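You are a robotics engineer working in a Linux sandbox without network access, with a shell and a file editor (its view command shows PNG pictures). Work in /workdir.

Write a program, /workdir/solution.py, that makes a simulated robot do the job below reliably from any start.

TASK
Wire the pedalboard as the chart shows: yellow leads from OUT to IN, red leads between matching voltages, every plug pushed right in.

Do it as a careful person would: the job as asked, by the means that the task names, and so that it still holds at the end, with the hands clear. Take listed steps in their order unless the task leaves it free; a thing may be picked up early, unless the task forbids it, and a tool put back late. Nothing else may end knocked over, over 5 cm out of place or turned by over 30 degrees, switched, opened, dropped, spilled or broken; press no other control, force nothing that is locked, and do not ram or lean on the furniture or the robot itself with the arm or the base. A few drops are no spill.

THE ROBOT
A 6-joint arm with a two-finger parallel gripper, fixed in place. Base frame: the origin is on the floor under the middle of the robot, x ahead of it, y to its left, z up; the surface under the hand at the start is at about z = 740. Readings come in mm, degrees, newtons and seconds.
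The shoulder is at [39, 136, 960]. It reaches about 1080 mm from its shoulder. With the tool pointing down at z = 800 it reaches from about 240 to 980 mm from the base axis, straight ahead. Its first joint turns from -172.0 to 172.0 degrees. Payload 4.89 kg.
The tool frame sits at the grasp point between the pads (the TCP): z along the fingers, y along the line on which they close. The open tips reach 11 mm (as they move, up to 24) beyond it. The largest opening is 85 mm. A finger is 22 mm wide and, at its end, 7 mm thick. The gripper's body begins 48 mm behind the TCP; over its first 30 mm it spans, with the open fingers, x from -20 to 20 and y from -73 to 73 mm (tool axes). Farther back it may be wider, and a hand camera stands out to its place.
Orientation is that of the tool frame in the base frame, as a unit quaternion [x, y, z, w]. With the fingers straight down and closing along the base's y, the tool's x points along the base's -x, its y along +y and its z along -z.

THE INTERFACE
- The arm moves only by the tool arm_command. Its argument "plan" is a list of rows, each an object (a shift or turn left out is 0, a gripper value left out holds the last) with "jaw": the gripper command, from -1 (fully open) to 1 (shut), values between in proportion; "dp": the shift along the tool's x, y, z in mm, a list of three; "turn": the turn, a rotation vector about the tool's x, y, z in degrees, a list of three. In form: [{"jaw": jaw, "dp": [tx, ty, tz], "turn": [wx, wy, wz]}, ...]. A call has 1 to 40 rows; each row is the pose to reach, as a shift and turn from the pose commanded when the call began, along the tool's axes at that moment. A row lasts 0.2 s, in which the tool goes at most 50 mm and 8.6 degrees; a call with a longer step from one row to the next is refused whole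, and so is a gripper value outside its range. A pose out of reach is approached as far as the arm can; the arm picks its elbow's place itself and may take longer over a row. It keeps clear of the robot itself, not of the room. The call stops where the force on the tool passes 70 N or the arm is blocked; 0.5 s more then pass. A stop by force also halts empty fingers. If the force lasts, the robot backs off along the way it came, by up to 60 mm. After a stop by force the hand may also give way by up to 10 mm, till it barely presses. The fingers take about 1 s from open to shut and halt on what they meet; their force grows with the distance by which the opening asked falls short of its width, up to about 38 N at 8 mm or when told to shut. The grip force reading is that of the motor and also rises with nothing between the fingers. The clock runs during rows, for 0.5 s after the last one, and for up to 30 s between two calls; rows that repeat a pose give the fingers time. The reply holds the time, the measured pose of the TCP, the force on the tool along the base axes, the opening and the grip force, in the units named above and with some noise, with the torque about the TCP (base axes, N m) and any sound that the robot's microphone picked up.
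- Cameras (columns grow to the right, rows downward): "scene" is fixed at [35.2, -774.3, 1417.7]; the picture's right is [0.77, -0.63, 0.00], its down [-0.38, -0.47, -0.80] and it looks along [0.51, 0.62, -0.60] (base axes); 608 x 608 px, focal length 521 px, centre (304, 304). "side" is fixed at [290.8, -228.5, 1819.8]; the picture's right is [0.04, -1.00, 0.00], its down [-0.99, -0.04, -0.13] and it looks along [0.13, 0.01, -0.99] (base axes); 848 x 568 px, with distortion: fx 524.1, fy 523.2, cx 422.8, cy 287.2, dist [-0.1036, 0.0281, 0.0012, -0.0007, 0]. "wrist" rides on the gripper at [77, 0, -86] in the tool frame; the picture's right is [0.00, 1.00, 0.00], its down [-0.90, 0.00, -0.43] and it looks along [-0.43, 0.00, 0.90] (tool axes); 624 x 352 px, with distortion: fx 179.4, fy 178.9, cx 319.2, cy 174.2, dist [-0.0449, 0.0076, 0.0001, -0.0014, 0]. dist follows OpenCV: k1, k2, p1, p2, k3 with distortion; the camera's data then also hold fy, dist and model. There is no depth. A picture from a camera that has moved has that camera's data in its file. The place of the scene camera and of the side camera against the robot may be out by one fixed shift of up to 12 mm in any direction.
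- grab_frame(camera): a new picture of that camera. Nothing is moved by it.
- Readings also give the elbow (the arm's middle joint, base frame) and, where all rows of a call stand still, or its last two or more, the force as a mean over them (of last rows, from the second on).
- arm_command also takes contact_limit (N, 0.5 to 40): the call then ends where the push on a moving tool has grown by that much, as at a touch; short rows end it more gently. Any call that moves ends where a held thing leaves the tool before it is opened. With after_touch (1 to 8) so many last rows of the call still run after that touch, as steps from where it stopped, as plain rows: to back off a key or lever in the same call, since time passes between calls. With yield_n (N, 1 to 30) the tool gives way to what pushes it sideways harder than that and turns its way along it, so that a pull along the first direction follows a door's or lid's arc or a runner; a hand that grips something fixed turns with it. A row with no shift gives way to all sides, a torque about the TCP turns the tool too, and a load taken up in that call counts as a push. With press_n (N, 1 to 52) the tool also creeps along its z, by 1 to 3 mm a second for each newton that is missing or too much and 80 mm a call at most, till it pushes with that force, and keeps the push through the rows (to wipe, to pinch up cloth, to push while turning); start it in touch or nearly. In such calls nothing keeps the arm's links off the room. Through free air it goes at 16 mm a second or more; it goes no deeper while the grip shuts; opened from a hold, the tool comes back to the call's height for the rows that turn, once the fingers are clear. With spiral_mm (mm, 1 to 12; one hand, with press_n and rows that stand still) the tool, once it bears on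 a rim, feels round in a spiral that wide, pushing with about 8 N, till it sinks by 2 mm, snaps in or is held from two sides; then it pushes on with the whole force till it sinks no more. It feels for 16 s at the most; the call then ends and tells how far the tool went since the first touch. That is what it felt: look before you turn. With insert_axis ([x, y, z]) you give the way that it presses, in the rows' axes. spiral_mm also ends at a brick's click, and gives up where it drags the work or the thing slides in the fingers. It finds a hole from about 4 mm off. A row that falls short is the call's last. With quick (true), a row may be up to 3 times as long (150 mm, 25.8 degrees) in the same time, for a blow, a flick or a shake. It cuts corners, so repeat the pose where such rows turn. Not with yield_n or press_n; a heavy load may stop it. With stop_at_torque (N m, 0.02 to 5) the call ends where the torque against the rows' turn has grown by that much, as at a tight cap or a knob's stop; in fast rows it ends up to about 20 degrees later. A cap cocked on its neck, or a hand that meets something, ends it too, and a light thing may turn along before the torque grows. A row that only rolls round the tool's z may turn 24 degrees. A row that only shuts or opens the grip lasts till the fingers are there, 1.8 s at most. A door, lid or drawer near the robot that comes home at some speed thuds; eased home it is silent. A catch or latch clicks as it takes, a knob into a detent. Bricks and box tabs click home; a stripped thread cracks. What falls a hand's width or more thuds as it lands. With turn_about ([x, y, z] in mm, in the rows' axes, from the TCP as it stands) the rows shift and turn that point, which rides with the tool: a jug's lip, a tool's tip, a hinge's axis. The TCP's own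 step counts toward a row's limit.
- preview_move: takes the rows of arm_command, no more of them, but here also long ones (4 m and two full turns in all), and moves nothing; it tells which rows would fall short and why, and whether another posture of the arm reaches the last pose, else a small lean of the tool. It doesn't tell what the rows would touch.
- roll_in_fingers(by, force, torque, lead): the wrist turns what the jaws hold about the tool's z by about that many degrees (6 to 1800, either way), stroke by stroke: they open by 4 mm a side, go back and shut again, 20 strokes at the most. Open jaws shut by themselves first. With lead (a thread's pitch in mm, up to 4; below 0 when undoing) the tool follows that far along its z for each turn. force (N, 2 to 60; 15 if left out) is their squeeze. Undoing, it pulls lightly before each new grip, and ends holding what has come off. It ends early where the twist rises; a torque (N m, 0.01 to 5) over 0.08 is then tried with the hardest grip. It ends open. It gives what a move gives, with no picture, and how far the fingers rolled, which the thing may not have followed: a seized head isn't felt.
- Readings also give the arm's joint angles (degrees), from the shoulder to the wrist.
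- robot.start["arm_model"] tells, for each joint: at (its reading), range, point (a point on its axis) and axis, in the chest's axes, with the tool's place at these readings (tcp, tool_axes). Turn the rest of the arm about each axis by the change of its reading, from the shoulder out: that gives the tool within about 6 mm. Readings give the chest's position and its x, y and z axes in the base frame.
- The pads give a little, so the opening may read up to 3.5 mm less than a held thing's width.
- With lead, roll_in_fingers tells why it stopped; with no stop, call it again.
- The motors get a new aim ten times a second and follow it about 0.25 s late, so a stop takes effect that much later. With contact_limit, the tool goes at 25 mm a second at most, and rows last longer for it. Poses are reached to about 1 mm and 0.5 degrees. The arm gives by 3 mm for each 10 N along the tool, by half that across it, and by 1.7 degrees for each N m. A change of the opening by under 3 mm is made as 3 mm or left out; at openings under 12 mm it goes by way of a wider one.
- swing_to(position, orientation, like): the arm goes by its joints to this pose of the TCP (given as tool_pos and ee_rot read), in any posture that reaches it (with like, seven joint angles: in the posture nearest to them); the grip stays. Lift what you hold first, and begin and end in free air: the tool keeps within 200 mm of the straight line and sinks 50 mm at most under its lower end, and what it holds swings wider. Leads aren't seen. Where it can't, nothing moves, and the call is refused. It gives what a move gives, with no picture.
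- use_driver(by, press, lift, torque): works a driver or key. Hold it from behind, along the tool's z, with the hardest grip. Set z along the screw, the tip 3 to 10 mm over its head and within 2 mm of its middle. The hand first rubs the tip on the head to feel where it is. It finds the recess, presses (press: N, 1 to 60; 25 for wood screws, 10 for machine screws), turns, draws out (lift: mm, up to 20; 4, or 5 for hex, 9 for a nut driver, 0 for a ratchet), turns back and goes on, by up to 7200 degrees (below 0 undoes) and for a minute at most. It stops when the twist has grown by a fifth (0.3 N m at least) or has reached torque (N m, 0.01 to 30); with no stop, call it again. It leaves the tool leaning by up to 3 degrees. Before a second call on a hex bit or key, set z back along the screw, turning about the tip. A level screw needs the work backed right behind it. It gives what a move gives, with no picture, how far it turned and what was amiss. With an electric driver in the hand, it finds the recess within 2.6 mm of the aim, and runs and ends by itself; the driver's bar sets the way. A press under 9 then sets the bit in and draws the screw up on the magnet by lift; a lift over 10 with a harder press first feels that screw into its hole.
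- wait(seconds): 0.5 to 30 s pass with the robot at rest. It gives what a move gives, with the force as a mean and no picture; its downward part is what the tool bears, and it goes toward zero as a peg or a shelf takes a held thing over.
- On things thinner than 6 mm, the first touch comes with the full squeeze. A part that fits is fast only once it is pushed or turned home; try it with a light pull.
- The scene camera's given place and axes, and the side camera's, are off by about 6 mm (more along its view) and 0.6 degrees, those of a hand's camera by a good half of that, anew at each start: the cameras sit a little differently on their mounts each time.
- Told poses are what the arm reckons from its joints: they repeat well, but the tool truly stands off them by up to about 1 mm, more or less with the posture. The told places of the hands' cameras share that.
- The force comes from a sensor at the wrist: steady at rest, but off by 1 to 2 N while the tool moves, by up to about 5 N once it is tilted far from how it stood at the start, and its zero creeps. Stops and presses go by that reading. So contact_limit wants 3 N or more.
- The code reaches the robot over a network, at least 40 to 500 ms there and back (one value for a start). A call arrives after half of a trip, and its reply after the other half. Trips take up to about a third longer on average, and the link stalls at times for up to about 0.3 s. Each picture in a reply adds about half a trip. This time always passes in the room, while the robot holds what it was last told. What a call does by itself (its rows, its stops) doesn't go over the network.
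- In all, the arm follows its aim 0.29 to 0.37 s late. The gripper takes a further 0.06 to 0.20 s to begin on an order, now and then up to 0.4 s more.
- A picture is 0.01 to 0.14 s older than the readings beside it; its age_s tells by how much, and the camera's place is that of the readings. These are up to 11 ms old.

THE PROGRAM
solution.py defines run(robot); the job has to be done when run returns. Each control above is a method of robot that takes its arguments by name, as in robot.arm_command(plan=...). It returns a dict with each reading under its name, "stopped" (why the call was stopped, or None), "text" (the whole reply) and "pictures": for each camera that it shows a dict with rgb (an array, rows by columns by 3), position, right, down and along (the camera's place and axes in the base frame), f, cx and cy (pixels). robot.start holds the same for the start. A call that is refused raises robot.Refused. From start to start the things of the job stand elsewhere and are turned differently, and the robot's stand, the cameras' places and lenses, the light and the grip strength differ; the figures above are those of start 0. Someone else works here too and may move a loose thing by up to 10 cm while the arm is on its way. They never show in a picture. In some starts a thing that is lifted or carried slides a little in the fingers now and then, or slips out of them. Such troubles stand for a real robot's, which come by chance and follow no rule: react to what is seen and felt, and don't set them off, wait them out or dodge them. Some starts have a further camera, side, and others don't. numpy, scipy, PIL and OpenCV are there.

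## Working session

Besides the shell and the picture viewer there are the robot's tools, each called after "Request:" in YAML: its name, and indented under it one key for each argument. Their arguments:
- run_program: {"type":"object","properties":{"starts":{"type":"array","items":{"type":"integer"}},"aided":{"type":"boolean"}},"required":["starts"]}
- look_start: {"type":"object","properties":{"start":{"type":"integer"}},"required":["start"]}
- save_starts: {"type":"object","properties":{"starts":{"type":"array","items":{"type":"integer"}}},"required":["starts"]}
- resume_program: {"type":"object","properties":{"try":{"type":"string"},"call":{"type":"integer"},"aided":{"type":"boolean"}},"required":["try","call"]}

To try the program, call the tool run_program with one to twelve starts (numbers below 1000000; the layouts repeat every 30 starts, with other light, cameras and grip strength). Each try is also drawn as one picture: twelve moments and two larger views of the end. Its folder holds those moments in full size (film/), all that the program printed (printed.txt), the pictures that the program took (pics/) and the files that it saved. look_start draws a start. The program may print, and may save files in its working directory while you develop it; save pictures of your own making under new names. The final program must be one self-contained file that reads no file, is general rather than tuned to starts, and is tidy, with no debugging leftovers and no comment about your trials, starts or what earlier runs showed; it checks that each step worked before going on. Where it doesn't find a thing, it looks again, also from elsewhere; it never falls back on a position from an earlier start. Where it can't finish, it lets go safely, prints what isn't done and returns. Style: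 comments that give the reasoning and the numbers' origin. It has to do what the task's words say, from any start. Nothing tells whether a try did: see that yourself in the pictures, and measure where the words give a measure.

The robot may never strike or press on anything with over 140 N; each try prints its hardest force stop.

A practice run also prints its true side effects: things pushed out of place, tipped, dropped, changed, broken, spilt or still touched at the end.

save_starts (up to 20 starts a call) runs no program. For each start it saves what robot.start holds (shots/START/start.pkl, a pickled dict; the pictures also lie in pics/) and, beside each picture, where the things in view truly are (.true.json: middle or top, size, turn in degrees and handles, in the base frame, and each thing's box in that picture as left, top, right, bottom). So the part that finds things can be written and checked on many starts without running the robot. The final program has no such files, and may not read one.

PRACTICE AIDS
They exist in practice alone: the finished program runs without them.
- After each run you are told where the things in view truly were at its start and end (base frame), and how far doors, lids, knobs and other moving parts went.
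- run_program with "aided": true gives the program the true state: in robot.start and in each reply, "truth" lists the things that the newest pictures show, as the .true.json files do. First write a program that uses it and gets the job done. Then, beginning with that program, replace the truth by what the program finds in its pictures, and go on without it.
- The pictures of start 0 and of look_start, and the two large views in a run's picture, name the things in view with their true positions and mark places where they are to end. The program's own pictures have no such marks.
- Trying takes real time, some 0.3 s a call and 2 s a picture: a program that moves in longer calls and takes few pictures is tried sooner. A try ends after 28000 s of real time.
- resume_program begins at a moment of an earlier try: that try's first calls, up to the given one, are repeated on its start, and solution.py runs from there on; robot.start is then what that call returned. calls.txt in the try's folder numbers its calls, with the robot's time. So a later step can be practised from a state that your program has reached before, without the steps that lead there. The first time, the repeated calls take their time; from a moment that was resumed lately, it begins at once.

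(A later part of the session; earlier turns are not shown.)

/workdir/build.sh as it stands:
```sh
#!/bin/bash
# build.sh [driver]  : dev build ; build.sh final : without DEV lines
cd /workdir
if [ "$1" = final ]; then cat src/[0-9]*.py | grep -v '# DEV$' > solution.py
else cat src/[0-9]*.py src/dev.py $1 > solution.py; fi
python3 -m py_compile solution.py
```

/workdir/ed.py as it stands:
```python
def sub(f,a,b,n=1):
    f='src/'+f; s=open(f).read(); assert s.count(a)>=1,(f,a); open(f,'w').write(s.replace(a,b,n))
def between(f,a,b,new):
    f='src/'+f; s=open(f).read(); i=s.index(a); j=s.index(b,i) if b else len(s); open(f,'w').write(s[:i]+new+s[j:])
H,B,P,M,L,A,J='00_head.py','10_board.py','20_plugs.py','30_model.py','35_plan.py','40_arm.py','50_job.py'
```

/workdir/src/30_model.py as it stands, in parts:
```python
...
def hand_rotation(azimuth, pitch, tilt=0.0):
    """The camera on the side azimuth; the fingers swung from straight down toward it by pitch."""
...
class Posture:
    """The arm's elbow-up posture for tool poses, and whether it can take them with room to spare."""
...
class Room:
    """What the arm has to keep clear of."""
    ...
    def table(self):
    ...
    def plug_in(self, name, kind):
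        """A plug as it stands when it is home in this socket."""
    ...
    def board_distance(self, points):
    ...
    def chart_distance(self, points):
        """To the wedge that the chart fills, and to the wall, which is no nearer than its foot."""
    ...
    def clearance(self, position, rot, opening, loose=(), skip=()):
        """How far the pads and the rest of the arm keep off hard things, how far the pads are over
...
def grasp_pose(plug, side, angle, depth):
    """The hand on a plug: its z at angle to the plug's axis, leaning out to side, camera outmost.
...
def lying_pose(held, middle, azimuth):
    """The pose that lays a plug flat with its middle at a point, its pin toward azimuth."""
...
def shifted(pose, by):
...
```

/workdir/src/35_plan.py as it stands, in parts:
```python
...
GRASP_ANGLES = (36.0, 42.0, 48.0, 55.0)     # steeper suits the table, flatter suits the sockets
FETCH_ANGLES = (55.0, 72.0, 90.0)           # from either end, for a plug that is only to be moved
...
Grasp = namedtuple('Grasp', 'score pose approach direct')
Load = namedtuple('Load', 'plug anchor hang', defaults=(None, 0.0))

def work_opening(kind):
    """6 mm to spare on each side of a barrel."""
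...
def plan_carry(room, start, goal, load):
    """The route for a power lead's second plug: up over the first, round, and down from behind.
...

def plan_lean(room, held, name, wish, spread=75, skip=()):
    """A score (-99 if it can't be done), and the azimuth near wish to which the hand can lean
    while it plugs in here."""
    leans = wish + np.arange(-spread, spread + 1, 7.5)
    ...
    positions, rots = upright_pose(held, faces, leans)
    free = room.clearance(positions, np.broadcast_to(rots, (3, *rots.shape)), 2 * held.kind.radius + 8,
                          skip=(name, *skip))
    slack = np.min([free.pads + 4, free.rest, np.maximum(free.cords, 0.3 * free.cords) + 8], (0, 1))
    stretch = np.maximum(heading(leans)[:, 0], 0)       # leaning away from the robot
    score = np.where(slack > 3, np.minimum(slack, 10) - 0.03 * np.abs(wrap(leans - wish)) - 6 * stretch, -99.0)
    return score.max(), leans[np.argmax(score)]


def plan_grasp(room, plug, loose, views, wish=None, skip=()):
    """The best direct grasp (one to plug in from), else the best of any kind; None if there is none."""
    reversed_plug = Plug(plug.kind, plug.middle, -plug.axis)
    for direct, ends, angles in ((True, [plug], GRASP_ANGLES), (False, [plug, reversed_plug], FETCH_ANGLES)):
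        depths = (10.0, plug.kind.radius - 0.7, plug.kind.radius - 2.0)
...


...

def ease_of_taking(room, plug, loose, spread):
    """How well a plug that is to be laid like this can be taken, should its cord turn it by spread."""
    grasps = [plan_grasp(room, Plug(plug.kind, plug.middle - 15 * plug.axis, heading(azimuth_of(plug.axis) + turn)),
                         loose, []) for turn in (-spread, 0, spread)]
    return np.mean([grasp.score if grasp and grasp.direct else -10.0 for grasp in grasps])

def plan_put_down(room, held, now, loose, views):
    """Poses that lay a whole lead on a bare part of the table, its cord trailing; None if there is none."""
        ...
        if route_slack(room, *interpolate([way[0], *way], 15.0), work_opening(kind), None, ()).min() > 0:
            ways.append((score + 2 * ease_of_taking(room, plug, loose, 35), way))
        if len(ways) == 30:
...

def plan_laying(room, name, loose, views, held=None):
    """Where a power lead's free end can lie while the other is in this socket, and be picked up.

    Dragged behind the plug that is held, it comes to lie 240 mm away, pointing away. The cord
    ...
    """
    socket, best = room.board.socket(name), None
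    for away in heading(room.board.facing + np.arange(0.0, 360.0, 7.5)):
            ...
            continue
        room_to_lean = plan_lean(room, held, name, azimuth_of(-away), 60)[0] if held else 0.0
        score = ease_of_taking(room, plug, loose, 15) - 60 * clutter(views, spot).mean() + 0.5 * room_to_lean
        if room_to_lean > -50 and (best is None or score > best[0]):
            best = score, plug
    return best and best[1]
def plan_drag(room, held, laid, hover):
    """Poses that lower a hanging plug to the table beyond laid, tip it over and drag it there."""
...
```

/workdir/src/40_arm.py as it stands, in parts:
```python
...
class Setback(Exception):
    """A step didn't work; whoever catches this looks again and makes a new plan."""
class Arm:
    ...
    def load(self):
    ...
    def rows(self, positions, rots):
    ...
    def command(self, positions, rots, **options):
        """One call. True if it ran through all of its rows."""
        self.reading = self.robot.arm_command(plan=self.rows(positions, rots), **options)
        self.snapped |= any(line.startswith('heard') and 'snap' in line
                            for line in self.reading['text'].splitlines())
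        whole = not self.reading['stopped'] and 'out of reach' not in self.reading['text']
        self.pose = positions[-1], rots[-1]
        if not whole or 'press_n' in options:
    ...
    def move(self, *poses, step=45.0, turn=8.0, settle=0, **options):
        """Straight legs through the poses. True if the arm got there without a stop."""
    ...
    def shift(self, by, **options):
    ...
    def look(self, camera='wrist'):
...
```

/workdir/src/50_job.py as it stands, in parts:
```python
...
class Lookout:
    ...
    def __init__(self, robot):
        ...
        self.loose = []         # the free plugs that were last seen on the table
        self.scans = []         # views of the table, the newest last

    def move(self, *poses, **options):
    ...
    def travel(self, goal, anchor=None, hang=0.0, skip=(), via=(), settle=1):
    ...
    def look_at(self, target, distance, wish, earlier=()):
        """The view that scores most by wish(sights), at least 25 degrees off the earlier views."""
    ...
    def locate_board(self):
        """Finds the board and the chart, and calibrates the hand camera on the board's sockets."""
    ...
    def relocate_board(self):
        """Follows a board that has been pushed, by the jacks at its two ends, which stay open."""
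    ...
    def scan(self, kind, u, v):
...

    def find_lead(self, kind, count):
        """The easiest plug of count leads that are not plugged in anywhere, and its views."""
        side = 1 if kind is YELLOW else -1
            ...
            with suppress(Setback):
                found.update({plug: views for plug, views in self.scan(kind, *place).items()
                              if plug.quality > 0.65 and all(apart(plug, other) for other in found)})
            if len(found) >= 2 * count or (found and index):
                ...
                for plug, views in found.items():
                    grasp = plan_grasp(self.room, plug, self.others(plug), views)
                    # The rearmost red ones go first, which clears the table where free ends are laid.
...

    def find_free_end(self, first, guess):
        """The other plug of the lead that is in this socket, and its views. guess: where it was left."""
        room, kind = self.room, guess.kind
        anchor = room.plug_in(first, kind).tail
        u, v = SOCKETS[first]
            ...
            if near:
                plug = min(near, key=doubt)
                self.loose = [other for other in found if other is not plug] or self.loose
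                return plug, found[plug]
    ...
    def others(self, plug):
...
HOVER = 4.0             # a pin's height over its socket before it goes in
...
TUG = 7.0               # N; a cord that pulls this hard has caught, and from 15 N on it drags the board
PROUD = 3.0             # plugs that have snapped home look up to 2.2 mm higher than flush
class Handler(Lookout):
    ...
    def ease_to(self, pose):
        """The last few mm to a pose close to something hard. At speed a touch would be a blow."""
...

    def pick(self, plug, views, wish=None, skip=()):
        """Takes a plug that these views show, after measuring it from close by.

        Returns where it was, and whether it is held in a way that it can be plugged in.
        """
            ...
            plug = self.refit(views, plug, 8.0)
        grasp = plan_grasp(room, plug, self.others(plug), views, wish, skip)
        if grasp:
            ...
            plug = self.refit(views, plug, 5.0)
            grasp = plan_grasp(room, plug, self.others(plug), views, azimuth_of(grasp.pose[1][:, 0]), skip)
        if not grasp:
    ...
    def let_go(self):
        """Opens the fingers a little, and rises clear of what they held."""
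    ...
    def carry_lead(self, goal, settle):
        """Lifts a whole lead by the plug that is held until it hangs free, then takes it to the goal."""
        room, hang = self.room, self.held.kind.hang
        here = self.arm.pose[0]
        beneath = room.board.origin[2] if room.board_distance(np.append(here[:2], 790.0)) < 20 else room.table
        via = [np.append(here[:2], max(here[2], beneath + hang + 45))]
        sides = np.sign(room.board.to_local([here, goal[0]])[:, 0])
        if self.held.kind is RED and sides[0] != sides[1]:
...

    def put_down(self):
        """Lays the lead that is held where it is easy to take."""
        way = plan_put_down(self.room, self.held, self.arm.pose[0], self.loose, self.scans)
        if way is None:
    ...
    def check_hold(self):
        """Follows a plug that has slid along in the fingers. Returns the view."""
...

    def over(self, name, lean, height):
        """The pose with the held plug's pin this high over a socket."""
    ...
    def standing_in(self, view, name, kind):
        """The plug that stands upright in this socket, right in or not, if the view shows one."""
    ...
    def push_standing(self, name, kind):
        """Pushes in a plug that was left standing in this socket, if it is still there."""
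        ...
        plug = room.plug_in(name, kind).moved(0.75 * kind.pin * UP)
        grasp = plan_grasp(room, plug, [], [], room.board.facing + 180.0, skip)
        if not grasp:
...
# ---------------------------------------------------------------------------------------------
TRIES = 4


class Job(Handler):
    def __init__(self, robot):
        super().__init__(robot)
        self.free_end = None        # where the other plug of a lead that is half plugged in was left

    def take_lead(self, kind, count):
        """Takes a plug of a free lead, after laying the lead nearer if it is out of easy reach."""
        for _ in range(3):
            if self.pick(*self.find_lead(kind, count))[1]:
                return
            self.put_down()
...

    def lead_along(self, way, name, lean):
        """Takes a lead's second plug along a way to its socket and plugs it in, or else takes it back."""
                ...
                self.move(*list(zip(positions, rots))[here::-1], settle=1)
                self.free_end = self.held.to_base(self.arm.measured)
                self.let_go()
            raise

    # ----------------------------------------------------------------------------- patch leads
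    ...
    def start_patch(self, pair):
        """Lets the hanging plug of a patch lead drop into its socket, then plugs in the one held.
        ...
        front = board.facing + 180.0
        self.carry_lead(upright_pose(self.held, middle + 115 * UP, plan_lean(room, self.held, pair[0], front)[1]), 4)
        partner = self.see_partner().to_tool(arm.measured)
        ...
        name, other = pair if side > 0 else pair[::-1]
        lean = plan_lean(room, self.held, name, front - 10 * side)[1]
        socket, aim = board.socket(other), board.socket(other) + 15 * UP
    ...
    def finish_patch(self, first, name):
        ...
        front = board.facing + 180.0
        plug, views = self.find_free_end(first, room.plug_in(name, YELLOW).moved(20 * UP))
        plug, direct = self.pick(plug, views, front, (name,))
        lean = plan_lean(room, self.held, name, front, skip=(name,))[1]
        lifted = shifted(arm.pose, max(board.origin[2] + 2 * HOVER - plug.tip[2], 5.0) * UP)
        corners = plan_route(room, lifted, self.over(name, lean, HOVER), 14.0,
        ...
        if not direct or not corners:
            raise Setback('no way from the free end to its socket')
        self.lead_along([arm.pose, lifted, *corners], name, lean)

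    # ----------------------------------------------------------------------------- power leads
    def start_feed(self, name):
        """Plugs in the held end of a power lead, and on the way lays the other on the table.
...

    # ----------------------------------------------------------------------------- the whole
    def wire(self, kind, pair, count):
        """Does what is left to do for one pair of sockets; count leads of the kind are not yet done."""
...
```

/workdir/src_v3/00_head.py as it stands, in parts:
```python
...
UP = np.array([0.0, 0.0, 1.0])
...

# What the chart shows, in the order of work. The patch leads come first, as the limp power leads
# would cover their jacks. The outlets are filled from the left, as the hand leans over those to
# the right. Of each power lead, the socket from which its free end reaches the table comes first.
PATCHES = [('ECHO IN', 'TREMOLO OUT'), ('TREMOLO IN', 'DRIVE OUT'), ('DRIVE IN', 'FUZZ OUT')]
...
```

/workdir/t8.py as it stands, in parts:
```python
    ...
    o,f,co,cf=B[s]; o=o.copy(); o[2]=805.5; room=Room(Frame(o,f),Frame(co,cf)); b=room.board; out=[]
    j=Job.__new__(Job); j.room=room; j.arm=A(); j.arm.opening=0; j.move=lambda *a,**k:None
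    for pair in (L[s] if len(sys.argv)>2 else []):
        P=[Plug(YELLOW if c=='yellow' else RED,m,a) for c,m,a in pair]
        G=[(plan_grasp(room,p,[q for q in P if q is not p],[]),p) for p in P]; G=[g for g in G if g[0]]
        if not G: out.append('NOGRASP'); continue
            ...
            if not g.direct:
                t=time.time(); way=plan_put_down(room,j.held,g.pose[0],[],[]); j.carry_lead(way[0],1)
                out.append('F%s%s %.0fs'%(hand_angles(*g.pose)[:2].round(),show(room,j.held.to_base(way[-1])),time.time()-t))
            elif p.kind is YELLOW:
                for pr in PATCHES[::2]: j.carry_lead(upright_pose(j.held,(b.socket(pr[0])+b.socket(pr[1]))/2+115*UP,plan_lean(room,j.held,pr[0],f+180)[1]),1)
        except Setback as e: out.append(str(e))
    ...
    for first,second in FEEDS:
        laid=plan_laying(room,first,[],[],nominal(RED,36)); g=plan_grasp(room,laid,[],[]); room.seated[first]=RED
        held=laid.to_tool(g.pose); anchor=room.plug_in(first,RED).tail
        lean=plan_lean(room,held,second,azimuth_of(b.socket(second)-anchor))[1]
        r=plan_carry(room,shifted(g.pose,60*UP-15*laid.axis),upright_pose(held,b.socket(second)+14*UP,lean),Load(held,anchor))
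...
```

```bash
cd /workdir && python3 - <<'E'
from ed import *
sub(H,"""# What the chart shows, in the order of work. The patch leads come first, as the limp power leads
# would cover their jacks. The outlets are filled from the left, as the hand leans over those to
# the right. Of each power lead, the socket from which its free end reaches the table comes first.""",
"""# What the chart shows, in the order of work. The patch leads come first, as the limp power leads
# could cover their jacks. The outlets are filled from the left, as the hand leans over those to
# the right. Of each power lead, the socket from which its free end lies handiest comes first.""")
# --- target socket limits the grasp angle
sub(L,"""def plan_lean(room, held, name, wish, spread=75, skip=()):
    \"\"\"A score (-99 if it can't be done), and the azimuth near wish to which the hand can lean
    while it plugs in here.\"\"\"""","""def plan_lean(room, held, name, wish, spread):
    \"\"\"A score, and the azimuth near wish to which the hand can lean while it plugs in here;
    None if there is no room for it.\"\"\"""")
sub(L,"""    free = room.clearance(positions, np.broadcast_to(rots, (3, *rots.shape)), 2 * held.kind.radius + 8,
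                          skip=(name, *skip))""","""    free = room.clearance(positions, np.broadcast_to(rots, (3, *rots.shape)), 2 * held.kind.radius + 8, skip=(name,))""")
sub(L,"""    score = np.where(slack > 3, np.minimum(slack, 10) - 0.03 * np.abs(wrap(leans - wish)) - 6 * stretch, -99.0)
    return score.max(), leans[np.argmax(score)]""","""    score = np.where(slack > 3, np.minimum(slack, 10) - 0.03 * np.abs(leans - wish) - 6 * stretch, -np.inf)
    return Lean(score.max(), leans[np.argmax(score)]) if slack.max() > 3 else None""")
sub(L,"Load = namedtuple(","Lean = namedtuple('Lean', 'score azimuth')\nLoad = namedtuple(")
sub(L,"""def plan_grasp(room, plug, loose, views, wish=None, skip=()):
    \"\"\"The best direct grasp (one to plug in from), else the best of any kind; None if there is none.\"\"\"
    reversed_plug = Plug(plug.kind, plug.middle, -plug.axis)
    for direct, ends, angles in ((True, [plug], GRASP_ANGLES), (False, [plug, reversed_plug], FETCH_ANGLES)):""",
"""def plan_grasp(room, plug, name, loose, views, wish=None, skip=()):
    \"\"\"The best direct grasp (one to put the plug into this socket with), else the best of any kind;
    None if there is none. The steepest would bring the camera down on the pack at an outlet.\"\"\"
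    reversed_plug = Plug(plug.kind, plug.middle, -plug.axis)
    for direct, ends, angles in ((True, [plug], GRASP_ANGLES[:-1] if name in OUTLETS else GRASP_ANGLES),
                                 (False, [plug, reversed_plug], FETCH_ANGLES)):""")
sub(L,"def ease_of_taking(room, plug, loose, spread):","def ease_of_taking(room, plug, name, loose, spread):")
sub(L,"""                         loose, []) for turn in (-spread, 0, spread)]""","""                         name, loose, []) for turn in (-spread, 0, spread)]""")
sub(L,"def plan_put_down(room, held, now, loose, views):","def plan_put_down(room, held, name, now, loose, views):")
sub(L,"ease_of_taking(room, plug, loose, 35)","ease_of_taking(room, plug, name, loose, 35)")
sub(L,"""def plan_laying(room, name, loose, views, held=None):
    \"\"\"Where a power lead's free end can lie while the other is in this socket, and be picked up.
""","""def plan_laying(room, first, second, loose, views, held=None):
    \"\"\"Where a power lead's free end can lie while the other is in the first socket, and be picked up.
""")
sub(L,"socket, best = room.board.socket(name), None","socket, best = room.board.socket(first), None")
sub(L,"""        room_to_lean = plan_lean(room, held, name, azimuth_of(-away), 60)[0] if held else 0.0
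        score = ease_of_taking(room, plug, loose, 15) - 60 * clutter(views, spot).mean() + 0.5 * room_to_lean
        if room_to_lean > -50 and (best is None or score > best[0]):
            best = score, plug""","""        lean = plan_lean(room, held, first, azimuth_of(-away), 60) if held else Lean(0.0, None)
        if lean:
            score = ease_of_taking(room, plug, second, loose, 15) - 60 * clutter(views, spot).mean() + 0.5 * lean.score
            if best is None or score > best[0]:
                best = score, plug""")

# --- arm: refused calls
sub(A,"""        self.reading = self.robot.arm_command(plan=self.rows(positions, rots), **options)
""","""        try:
            self.reading = self.robot.arm_command(plan=self.rows(positions, rots), **options)
        except self.robot.Refused as refusal:
            raise Setback(f'a move was refused ({refusal})') from None
""")

# --- job
sub(J,"""        self.scans = []         # views of the table, the newest last
""","""        self.free_ends = {}     # socket of a lead that is half plugged in: where its other plug was left
        self.scans = []         # views of the table, the newest last
""")
sub(J,"""    def find_lead(self, kind, count):
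        \"\"\"The easiest plug of count leads that are not plugged in anywhere, and its views.\"\"\"""",
"""    def find_lead(self, kind, name, count):
        \"\"\"Of count leads that are not plugged in anywhere, the plug that is easiest to take to
        this socket, and its views.\"\"\"""")
sub(J,"""                found.update({plug: views for plug, views in self.scan(kind, *place).items()
                              if plug.quality > 0.65 and all(apart(plug, other) for other in found)})""",
"""                found.update({plug: views for plug, views in self.scan(kind, *place).items() if plug.quality > 0.65
                              and all(apart(plug, other) for other in [*found, *self.free_ends.values()])})""")
sub(J,"grasp = plan_grasp(self.room, plug, self.others(plug), views)","grasp = plan_grasp(self.room, plug, name, self.others(plug), views)")
sub(J,"""    def find_free_end(self, first, guess):
        \"\"\"The other plug of the lead that is in this socket, and its views. guess: where it was left.\"\"\"
        room, kind = self.room, guess.kind
""","""    def find_free_end(self, first, second):
        \"\"\"The other plug of the lead that is in the first socket, and its views.\"\"\"
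        room, kind = self.room, self.room.seated[first]
        guess = self.free_ends.get(first) or room.plug_in(second, kind).moved(20 * UP)
""")
sub(J,"""                plug = min(near, key=doubt)
""","""                plug = self.free_ends[first] = min(near, key=doubt)
""")
sub(J,"""    def pick(self, plug, views, wish=None, skip=()):
        \"\"\"Takes a plug that these views show, after measuring it from close by.

        Returns where it was, and whether it is held in a way that it can be plugged in.""","""    def pick(self, plug, views, name, wish=None, skip=()):
        \"\"\"Takes a plug that these views show, after measuring it from close by.

        Returns where it was, and whether it is held in a way that it can be put into this socket.""")
sub(J,"grasp = plan_grasp(room, plug, self.others(plug), views, wish, skip)","grasp = plan_grasp(room, plug, name, self.others(plug), views, wish, skip)")
sub(J,"grasp = plan_grasp(room, plug, self.others(plug), views, azimuth_of(","grasp = plan_grasp(room, plug, name, self.others(plug), views, azimuth_of(")
sub(J,"""        room, hang = self.room, self.held.kind.hang
        here = self.arm.pose[0]
        beneath = room.board.origin[2] if room.board_distance(np.append(here[:2], 790.0)) < 20 else room.table
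        via = [np.append(here[:2], max(here[2], beneath + hang + 45))]
""","""        room, hang = self.room, self.held.kind.hang
        here = self.arm.pose[0]
        beneath = room.board.origin[2] if room.board_distance(np.append(here[:2], 790.0)) < 20 else room.table
        via = [np.append(here[:2], max(here[2], beneath + hang + 45))]
""")
sub(J,"""    def put_down(self):
        \"\"\"Lays the lead that is held where it is easy to take.\"\"\"
        way = plan_put_down(self.room, self.held, self.arm.pose[0], self.loose, self.scans)""",
"""    def put_down(self, name):
        \"\"\"Lays the lead that is held where it is easy to take to this socket.\"\"\"
        way = plan_put_down(self.room, self.held, name, self.arm.pose[0], self.loose, self.scans)""")
sub(J,"""    def over(self, name, lean, height):""","""    def lean_at(self, name, wish, spread=75):
        lean = plan_lean(self.room, self.held, name, wish, spread)
        if lean is None:
            raise Setback(f'no room for the hand at {name}')
        return lean.azimuth

    def over(self, name, lean, height):""")
sub(J,"grasp = plan_grasp(room, plug, [], [], room.board.facing + 180.0, skip)","grasp = plan_grasp(room, plug, name, [], [], room.board.facing + 180.0, skip)")
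between(J,"class Job(Handler):","    def lead_along(",'''class Job(Handler):
    def take_lead(self, kind, name, count):
        """Takes a plug of a free lead, after laying the lead nearer if it is out of easy reach."""
        for _ in range(3):
            if self.pick(*self.find_lead(kind, name, count), name)[1]:
                return
            self.put_down(name)
        raise Setback(f'no {kind.colour} plug can be taken the right way round')

''')
sub(J,"def lead_along(self, way, name, lean):","def lead_along(self, way, first, name, lean):")
sub(J,"""                self.free_end = self.held.to_base(self.arm.measured)
                self.let_go()
            raise
""","""                self.free_ends[first] = self.held.to_base(self.arm.measured)
                self.let_go()
            raise
""")
sub(J,"plan_lean(room, self.held, pair[0], front)[1]), 4)","self.lean_at(pair[0], front)), 4)")
sub(J,"lean = plan_lean(room, self.held, name, front - 10 * side)[1]","lean = self.lean_at(name, front - 10 * side)")
sub(J,"""        plug, views = self.find_free_end(first, room.plug_in(name, YELLOW).moved(20 * UP))
        plug, direct = self.pick(plug, views, front, (name,))
        lean = plan_lean(room, self.held, name, front, skip=(name,))[1]
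""","""        plug, direct = self.pick(*self.find_free_end(first, name), name, front, (name,))
        lean = self.lean_at(name, front)
""")
sub(J,"""            raise Setback('no way from the free end to its socket')
        self.lead_along([arm.pose, lifted, *corners], name, lean)""","""            raise Setback('no way from the free end to its socket')
        self.lead_along([arm.pose, lifted, *corners], first, name, lean)""",2)
between(J,"    def start_feed(self, name):","    # ----------------------------------------------------------------------------- the whole",'''    def start_feed(self, name, second):
        """Plugs in the held end of a power lead, and on the way lays the other on the table.

        Left to hang, that end would drop between the pedals and the pack, out of the fingers' reach.
        """
        laid = plan_laying(self.room, name, second, self.loose, self.scans[-2:], self.held)
        if laid is None:
            raise Setback('no room to lay a free end')
        log('LAY', show(self.room, laid))  # DEV
        lean = self.lean_at(name, azimuth_of(-laid.axis), 60)
        way = plan_drag(self.room, self.held, laid, self.over(name, lean, HOVER))
        if way is None:
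            raise Setback('no way to lay the free end')
        self.carry_lead(way[0], 4)
        self.move(*way[1:], step=20.0, settle=2)
        self.check_hold()
        self.free_ends[name] = laid
        self.plug_in(name, lean)

    def finish_feed(self, first, name):
        arm, room, board = self.arm, self.room, self.room.board
        anchor = room.plug_in(first, RED).tail
        plug, direct = self.pick(*self.find_free_end(first, name), name)
        lifted = shifted(arm.pose, 60 * UP + 15 * unit((anchor - plug.tail) * (1, 1, 0)))
        lean = direct and plan_lean(room, self.held, name, azimuth_of(board.socket(name) - anchor), 75)
        corners = lean and plan_carry(room, lifted, self.over(name, lean.azimuth, HOVER), Load(self.held, anchor))
        if corners:
            self.lead_along([arm.pose, lifted, *corners], first, name, lean.azimuth)
            return
        laid = self.free_ends[first] = plan_laying(room, first, name, self.loose, self.scans[-2:]) or plug
        down = lying_pose(self.held, laid.middle + 2 * UP, azimuth_of(laid.axis))
        self.move(lifted, step=20.0, contact_limit=TUG)
        self.travel(shifted(down, 30 * UP), anchor)
        self.move(shifted(down, 12 * UP), step=15.0)
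        self.ease_to(down)
        raise Setback('the free end had to be laid again')

''')
between(J,"    def wire(self, kind, pair, count):",None,'''    def missing(self, pairs=PATCHES + FEEDS):
        return [pair for pair in pairs if not all(name in self.room.seated for name in pair)]

    def wire(self, kind, pair):
        """Does what is left to do for one pair of sockets."""
        seated = self.room.seated
        self.arm.opening = work_opening(kind)
        if not any(name in seated or name in self.started for name in pair):
            self.free_ends.pop(pair[0], None)
            self.take_lead(kind, pair[0], len(self.missing(PATCHES if kind is YELLOW else FEEDS)))
            if kind is YELLOW:
                self.start_patch(pair)
            else:
                self.start_feed(*pair)
        for name in pair:
            if name in self.started:
                self.push_standing(name, kind)
        first, second = sorted(pair, key=lambda name: name not in seated)
        if first not in seated:
            raise Setback('the lead has come out again')
        if second not in seated:
            (self.finish_patch if kind is YELLOW else self.finish_feed)(first, second)
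        self.free_ends.pop(first, None)

    def recover(self, pair):
        """After a setback: empties the hand, lifts it clear and sees whether the board has moved."""
        if self.held and not any(name in self.room.seated for name in pair):
            self.started -= set(pair)
            with suppress(Setback):
                self.put_down(pair[0])
        with suppress(Setback):
            if self.arm.opening < work_opening(RED):
                self.let_go()
            self.relocate_board()

    def inspect(self):
        """Looks at all plugs again, as a pull on a cord may have loosened one since it went in."""
        room, home, proud, views = self.room, set(), set(), []
        for name, kind in list(room.seated.items()):
            for _ in range(2):
                if name in home:
                    break
                # From the free side of its row, and slanted enough to show its height.
                toward = unit(room.board.v * (-1 if name in OUTLETS else 1) - 1.2 * UP)
                with suppress(Setback):
                    views = [self.look_at(room.board.socket(name) + 25 * UP, 210.0,
                                          lambda sights: 4 * sights @ toward, views[-1:] * _)]
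                for view in views:
                    for other in set(room.seated) - home:
                        seated = room.plug_in(other, room.seated[other])
                        sight = seated.middle - view.position
                        if np.linalg.norm(sight) < 250 and unit(sight)[2] > -0.88:
                            plug = self.standing_in(view, other, seated.kind)
                            if plug:
                                (home if (plug.middle - seated.middle)[2] < PROUD + 1.5 else proud).add(other)
            if name not in home:
                log('DOUBT', name, name in proud, [spot_sockets(view, room.board, [name], 2) for view in views])  # DEV
                if name in proud:
                    self.started.add(name)
                if name in proud or any(spot_sockets(view, room.board, [name], 2) for view in views):
                    del room.seated[name]

    def wire_all(self):
        for _ in range(ROUNDS):
            for pair in self.missing():
                for _ in range(TRIES):
                    try:
                        self.wire(YELLOW if pair in PATCHES else RED, pair)
                        break
                    except Setback as setback:
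                        log('SETBACK', pair, setback)  # DEV
                        print(pair[0], setback)  # DEV
                        self.arm.look()  # DEV
                        self.recover(pair)
            self.inspect()
            if not self.missing():
                return

    def withdraw(self):
        """Takes the empty hand up and away from the work."""
        try:
            self.travel((self.room.board.to_base([0, -120, 260]), hand_rotation(180.0, 0.0)))
        except Setback:
            self.arm.shift(max(self.room.board.origin[2] + 200 - self.arm.pose[0][2], 0.0) * UP)


def run(robot):
    job = Job(robot)
    try:
        job.locate_board()
    except Setback as setback:
        print(f'Nothing is wired: {setback}.')
        return
    job.wire_all()
    job.withdraw()
    job.arm.look()  # DEV
    for first, second in job.missing():
        print(f'Not done: the lead between {first} and {second}.')
    if not job.missing():
        print('All seven leads are plugged in.')
''')
sub(J,"TRIES = 4\n","ROUNDS, TRIES = 2, 4\n")
E
grep -n "free_end\b" src/*.py; grep -n "plan_lean\|plan_grasp(\|plan_laying(" src/*.py | cut -c1-150; ./build.sh d_none.py
```

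```text
src/50_job.py:165:    def find_free_end(self, first, second):
src/50_job.py:551:        plug, direct = self.pick(*self.find_free_end(first, name), name, front, (name,))
src/50_job.py:583:        plug, direct = self.pick(*self.find_free_end(first, name), name)
src/35_plan.py:117:def plan_lean(room, held, name, wish, spread):
src/35_plan.py:130:def plan_grasp(room, plug, name, loose, views, wish=None, skip=()):
src/35_plan.py:172:    grasps = [plan_grasp(room, Plug(plug.kind, plug.middle - 15 * plug.axis, heading(azimuth_of(plug.axis) + turn)),
src/35_plan.py:198:def plan_laying(room, first, second, loose, views, held=None):
src/35_plan.py:213:        lean = plan_lean(room, held, first, azimuth_of(-away), 60) if held else Lean(0.0, None)
src/50_job.py:155:                    grasp = plan_grasp(self.room, plug, name, self.others(plug), views)
src/50_job.py:240:        grasp = plan_grasp(room, plug, name, self.others(plug), views, wish, skip)
src/50_job.py:245:            grasp = plan_grasp(room, plug, name, self.others(plug), views, azimuth_of(grasp.pose[1][:, 0]), skip)
src/50_job.py:309:        lean = plan_lean(self.room, self.held, name, wish, spread)
src/50_job.py:396:        grasp = plan_grasp(room, plug, name, [], [], room.board.facing + 180.0, skip)
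src/50_job.py:566:        laid = plan_laying(self.room, name, second, self.loose, self.scans[-2:], self.held)
src/50_job.py:585:        lean = direct and plan_lean(room, self.held, name, azimuth_of(board.socket(name) - anchor), 75)
src/50_job.py:590:        laid = self.free_ends[first] = plan_laying(room, first, name, self.loose, self.scans[-2:]) or plug
```

```bash
cd /workdir && python3 - <<'E'
from ed import *
between(J,"    def inspect(self):","    def wire_all(self):",'''    def heights(self, view):
        """How far above their home the plugs stand that this view shows well: {socket: mm}."""
        found = {}
        for name, kind in self.room.seated.items():
            home = self.room.plug_in(name, kind)
            sight = home.middle - view.position
            plug = np.linalg.norm(sight) < 250 and unit(sight)[2] > -0.88 and self.standing_in(view, name, kind)
            if plug:
                found[name] = (plug.middle - home.middle)[2]
        return found

    def inspect(self):
        """Looks at all plugs again, as a pull on a cord may have loosened one since it went in."""
        room, lowest = self.room, {}
        for name in list(room.seated):
            # From the free side of its row, and slanted enough to show its height.
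            toward, views = unit(room.board.v * (-1 if name in OUTLETS else 1) - 1.2 * UP), []
            for _ in range(2):
                if lowest.get(name, np.inf) > LOOSE:
                    with suppress(Setback):
                        views.append(self.look_at(room.board.socket(name) + 25 * UP, 210.0,
                                                  lambda sights: 4 * sights @ toward, views))
                        for other, height in self.heights(views[-1]).items():
                            lowest[other] = min(height, lowest.get(other, np.inf))
            log('INSPECT', name, lowest.get(name), len(views))  # DEV
            if lowest.get(name, 0.0) > LOOSE:
                self.started.add(name)
                del room.seated[name]
            elif name not in lowest and any(spot_sockets(view, room.board, [name], 2) for view in views):
                del room.seated[name]

''')
sub(J,"ROUNDS, TRIES = 2, 4\n","ROUNDS, TRIES = 2, 4\nLOOSE = PROUD + 1.5     # from farther off, a plug's height is measured less well\n")
E
sed -i 's/plan_grasp(room,p,\[q/plan_grasp(room,p,"18V" if p.kind is RED else "ECHO IN",[q/; s/plan_put_down(room,j.held,g/plan_put_down(room,j.held,"18V" if p.kind is RED else "ECHO IN",g/; s/plan_lean(room,j.held,pr\[0\],f+180)/plan_lean(room,j.held,pr[0],f+180,75)/; s/plan_laying(room,first,\[\]/plan_laying(room,first,second,[]/; s/plan_grasp(room,laid,\[\]/plan_grasp(room,laid,second,[]/; s/azimuth_of(b.socket(second)-anchor))\[1\]/azimuth_of(b.socket(second)-anchor),75)[1]/' t8.py; ./build.sh d_none.py; (python3 t8.py 0 x > o0.txt 2>&1 & python3 t8.py 1 x > o1.txt 2>&1; wait); sort -n o0.txt o1.txt | cut -c1-230
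```

```text
                            ~~~~~~~~~~~~^^^^^^^^^^^^^^^^^^^^^^^^^^^^^^^^^^^^^^^^^^^^^^^^^^^^^^^^^^^^^^^^^^^^^^^^^^^^^^^^^^^^^^^^^^^^^^^^^^^^^^^^^^^^
                            ~~~~~~~~~~~~^^^^^^^^^^^^^^^^^^^^^^^^^^^^^^^^^^^^^^^^^^^^^^^^^^^^^^^^^^^^^^^^^^^^^^^^^^^^^^^^^^^^^^^^^^^^^^^^^^^^^^^^^^^^
    for pr in PATCHES[::2]: j.carry_lead(upright_pose(j.held,(b.socket(pr[0])+b.socket(pr[1]))/2+115*UP,plan_lean(room,j.held,pr[0],f+180,75)[1]),1)
    for pr in PATCHES[::2]: j.carry_lead(upright_pose(j.held,(b.socket(pr[0])+b.socket(pr[1]))/2+115*UP,plan_lean(room,j.held,pr[0],f+180,75)[1]),1)
  File "/workdir/t8.py", line 21, in <module>
  File "/workdir/t8.py", line 21, in <module>
  File "<string>", line 1217, in travel
  File "<string>", line 1217, in travel
  File "<string>", line 1476, in carry_lead
  File "<string>", line 1476, in carry_lead
AttributeError: 'A' object has no attribute 'resync'
AttributeError: 'A' object has no attribute 'resync'
Traceback (most recent call last):
Traceback (most recent call last):
```

```bash
cd /workdir && sed -i 's/j.arm.opening=0;/j.arm.opening=0; j.arm.resync=lambda:None;/' t8.py; time (python3 t8.py 0 x > o0.txt 2>&1 & python3 t8.py 1 x > o1.txt 2>&1; wait); sort -n o0.txt o1.txt | cut -c1-230
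```

```text
0 L75 a42 255/10/-52 | L60 a48 255/10/30 | L67 a42 255/10/-22 | L52 a42 255/10/0 |
1 L75 a42 255/10/-52 | L60 a48 255/10/7 | L67 a42 255/10/-22 | L52 a48 255/10/0 |
2 F[292.  35.](320 -45 -57.0 az30 el-0 q1.00) 2s L75 a42 255/10/-52 | L60 a48 255/10/7 | L67 a42 255/10/-22 | L52 a48 255/0/0 |
3 F[277.  35.](320 -45 -57.0 az30 el-0 q1.00) 2s L90 a36 255/10/-60 | L59 a55 255/0/0 | L67 a48 255/10/-22 | L270 a55 255/0/-7 |
4 L75 a42 255/10/-52 | L60 a48 255/10/7 | L67 a42 255/10/-22 | L262 a55 255/10/-7 |
5 F[282.  35.](320 135 -57.0 az30 el-0 q1.00) 1s L82 a48 255/10/-52 | L60 a55 255/10/0 | L75 a48 255/10/-15 | L270 a48 255/10/0 |
6 F[281.  35.](320 45 -57.0 az30 el-0 q1.00) 2s F[267.  35.](320 45 -57.0 az30 el-0 q1.00) 2s L90 a36 255/10/-60 | L60 a55 255/10/0 | L67 a48 255/10/-15 | L52 a48 255/10/0 |
7 F[275.  35.](320 90 -57.0 az30 el-0 q1.00) 1s L75 a42 255/10/-52 | L60 a48 255/10/7 | L67 a42 255/10/-22 | L52 a42 255/10/0 |
8 L90 a36 255/10/-59 | L60 a55 255/10/0 | L67 a48 255/10/-22 | L52 a55 255/10/-7 |
9 L75 a42 255/10/-52 | L59 a48 255/10/7 | L67 a42 255/10/-22 | L52 a48 255/10/0 |
10 F[284.  35.](320 45 -57.0 az30 el-0 q1.00) 1s L75 a36 255/10/-59 | L52 a42 255/10/7 | L67 a42 255/10/-22 | L52 a36 255/10/0 |
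11 F[263.  35.](320 0 -57.0 az30 el-0 q1.00) 2s L75 a42 255/10/-52 | L60 a48 255/10/7 | L67 a42 255/10/-22 | L52 a48 255/10/0 |
12 F[288.  35.](320 -90 -57.0 az360 el-0 q1.00) 1s F[249.  35.](320 -45 -57.0 az30 el-0 q1.00) 2s L75 a42 255/10/-52 | L59 a48 255/10/7 | L67 a42 255/10/-22 | L270 a55 255/10/-7 |
13 F[265.  35.](320 -0 -57.0 az30 el-0 q1.00) 1s L75 a36 255/10/-60 | L60 a48 255/10/7 | L60 a42 255/10/-22 | L269 a55 255/10/-7 |
14 NOGRASP L90 a36 255/0/-59 | L60 a55 255/0/0 | L67 a48 255/10/-15 | L52 a55 255/0/-7 |
15 F[272.  35.](320 -90 -57.0 az0 el-0 q1.00) 2s F[265.  35.](320 -45 -57.0 az30 el-0 q1.00) 2s L75 a36 255/10/-60 | L60 a48 255/10/7 | L60 a42 255/10/-22 | L52 a48 255/0/0 |
16 F[299.  35.](320 90 -57.0 az30 el-0 q1.00) 2s L90 a36 255/10/-60 | L60 a55 255/10/0 | L67 a48 255/10/-22 | L52 a55 255/10/-7 |
17 F[275.  35.](320 0 -57.0 az30 el-0 q1.00) 2s L75 a36 255/10/-59 | L60 a48 255/10/7 | L60 a42 255/10/-22 | L52 a42 255/10/0 |
18 F[296.  35.](320 -45 -57.0 az360 el-0 q1.00) 2s F[270.  35.](320 -0 -57.0 az30 el-0 q1.00) 2s L75 a42 255/10/-52 | L60 a48 255/10/7 | L67 a48 255/10/-22 | L52 a48 255/10/0 |
19 L90 a36 255/10/-60 | L60 a55 255/10/0 | L67 a48 255/10/-22 | L52 a55 255/10/-7 |
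20 L75 a36 255/10/-59 | L60 a42 255/10/7 | L60 a42 255/10/-22 | L52 a42 255/10/0 |
21 L90 a42 255/10/-52 | L60 a55 255/10/0 | L67 a48 255/10/-15 | L52 a55 255/10/-7 |
22 L90 a36 255/10/-60 | L60 a48 255/10/7 | L67 a48 255/10/-22 | L52 a48 255/10/0 |
23 L90 a42 255/10/-52 | L60 a55 255/10/0 | L67 a48 255/10/-22 | L270 a55 255/10/-7 |
24 L75 a42 255/10/-52 | L60 a48 255/10/7 | L67 a42 255/10/-22 | L270 a55 255/10/-7 |
25 L90 a42 255/10/-52 | L59 a55 255/10/0 | L67 a48 255/10/-22 | L52 a55 255/10/-7 |
26 L75 a42 255/10/-52 | L59 a48 255/10/7 | L67 a42 255/10/-22 | L52 a48 255/10/0 |
27 F[291.  35.](320 90 -57.0 az30 el-0 q1.00) 1s L75 a42 255/10/-52 | L60 a48 255/10/7 | L67 a42 255/10/-22 | L52 a42 255/10/0 |
28 L90 a42 255/10/-52 | L60 a55 255/10/0 | L67 a48 255/10/-22 | L52 a55 255/10/-7 |
29 L90 a42 255/10/-52 | L60 a55 255/10/0 | L67 a48 255/10/-22 | L270 a55 255/10/-7 |
real	1m23.452s
user	2m44.579s
sys	0m0.081s
```

```bash
cd /workdir && cat > t13.py <<'E'
exec(open('dl.py').read())
B=pickle.load(open('boards.pkl','rb')); L=pickle.load(open('leads.pkl','rb'))
s=14
o,f,co,cf=B[s]; o=o.copy(); o[2]=805.5; room=Room(Frame(o,f),Frame(co,cf)); b=room.board
print(o,f,co,cf)
for pair in L[s]:
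    P=[Plug(YELLOW if c=='yellow' else RED,m,a) for c,m,a in pair]
    for p in P:
        g=plan_grasp(room,p,'ECHO IN',[q for q in P if q is not p],[])
        print(p.kind.colour,p.middle.round(),azimuth_of(p.axis).round(),room.chart_distance(p.middle[None]).round(),g and (round(g.score,1),g.direct))
        if not g:
            for ax in (1,-1):
              for ang in (55,72,90):
                q=Plug(p.kind,p.middle,ax*p.axis); pose=grasp_pose(q,UP,ang,5); po=Posture(*pose)
                print('    ',ax,ang,'span %.0f roll %.0f'%(po.span,po.roll),np.round(room.clearance(*pose,26.),1))
E
python3 t13.py
```

```text
[ 764.         -138.66666667  805.5       ] -6.666666666666667 [ 986. -348.  740.] -8.88888888888889
yellow [ 601. -470.  747.] 92.0 [308.] (np.float64(18.8), True)
yellow [ 643. -469.  747.] 92.0 [273.] (np.float64(17.8), True)
yellow [ 703. -452.  747.] 81.0 [224.] (np.float64(17.8), True)
yellow [ 744. -458.  747.] 83.0 [188.] (np.float64(14.3), False)
yellow [ 820. -451.  747.] 59.0 [124.] (np.float64(17.8), True)
yellow [ 856. -473.  747.] 60.0 [90.] None
     1 55 span 834 roll 68 [-99. -99. -99. -99.]
     1 72 span 823 roll 75 [-99. -99. -99. -99.]
     1 90 span 817 roll 81 [-99. -99. -99. -99.]
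     -1 55 span 826 roll -90 [-99. -99. -99. -99.]
     -1 72 span 819 roll -94 [-99. -99. -99. -99.]
     -1 90 span 817 roll -99 [-99. -99. -99. -99.]
red [589. 133. 746.] -108.0 [447.] (np.float64(18.2), True)
red [628. 120. 746.] -110.0 [413.] (np.float64(18.2), True)
red [679. 181. 747.] -113.0 [421.] None
     1 55 span 648 roll -47 [ 80.9  29.1   3.9 949. ]
     1 72 span 589 roll -56 [ 77.5  32.6   3.5 949. ]
     1 90 span 531 roll -63 [ 75.5  32.6   2.6 949. ]
     -1 55 span 447 roll 106 [ 66.6  26.1   3.9 949. ]
     -1 72 span 484 roll 111 [ 74.4  32.6   3.5 949. ]
     -1 90 span 535 roll 117 [ 81.2  32.6   2.6 949. ]
red [696. 180. 746.] -99.0 [410.] None
     1 55 span 629 roll -61 [ 85.8  28.1   2.9 949. ]
     1 72 span 587 roll -70 [ 82.3  31.6   2.5 949. ]
     1 90 span 548 roll -78 [ 80.1  31.6   1.6 949. ]
     -1 55 span 500 roll 88 [ 7.05e+01 -1.00e-01  2.90e+00  9.49e+02]
     -1 72 span 519 roll 96 [ 78.6  31.6   2.5 949. ]
     -1 90 span 551 roll 103 [ 86.1  31.6   1.6 949. ]
```

Request:
look_start:
  start: 14

```text
time: 0.0
tool_pos: [582.9, 37.5, 1029.2]
ee_rot: [0.0, 1.0, 0.0, 0.0]
ft_force: [0.0, 0.0, 0.0]
torque: [0.0, 0.0, 0.0]
gripper_width: 85.1
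gripper_force: 0.1
joint angles: [-10.7, 4.3, 0.0, 102.4, 106.7, 90.0, -10.7]
elbow: [92.1, 1.0, 1384.0]
chest position: [0.2, 0.1, 960.0]
chest axes: [[1.0, 0.0, 0.0], [0.0, 1.0, 0.0], [0.0, 0.0, 1.0]]
pictures: runs/020_start14/pics/000_scene.png, runs/020_start14/pics/000_wrist.png, runs/020_start14/pics/000_side.png
```

View /workdir/runs/020_start14/pics/000_side.png

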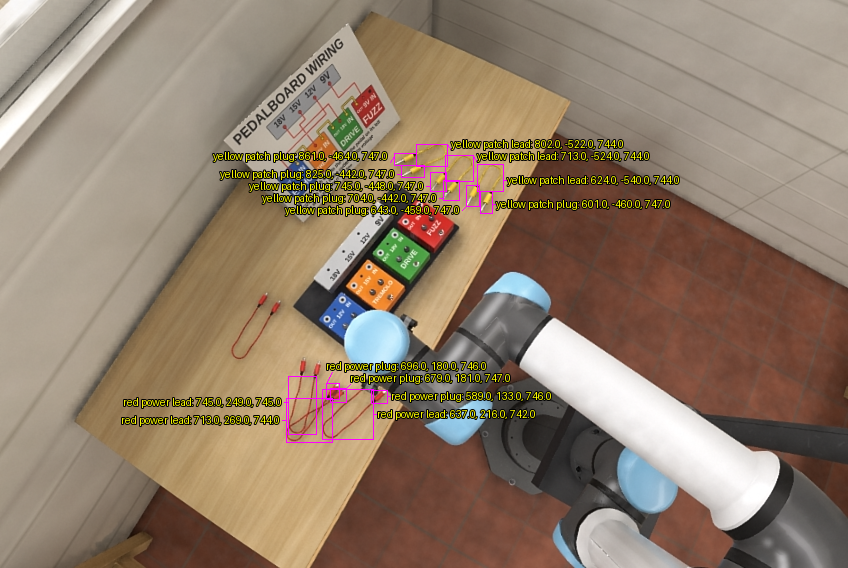

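```bash
cd /workdir && ./build.sh d_none.py && rm -rf src_v4 && cp -r src src_v4
```

```text
(no output)
```

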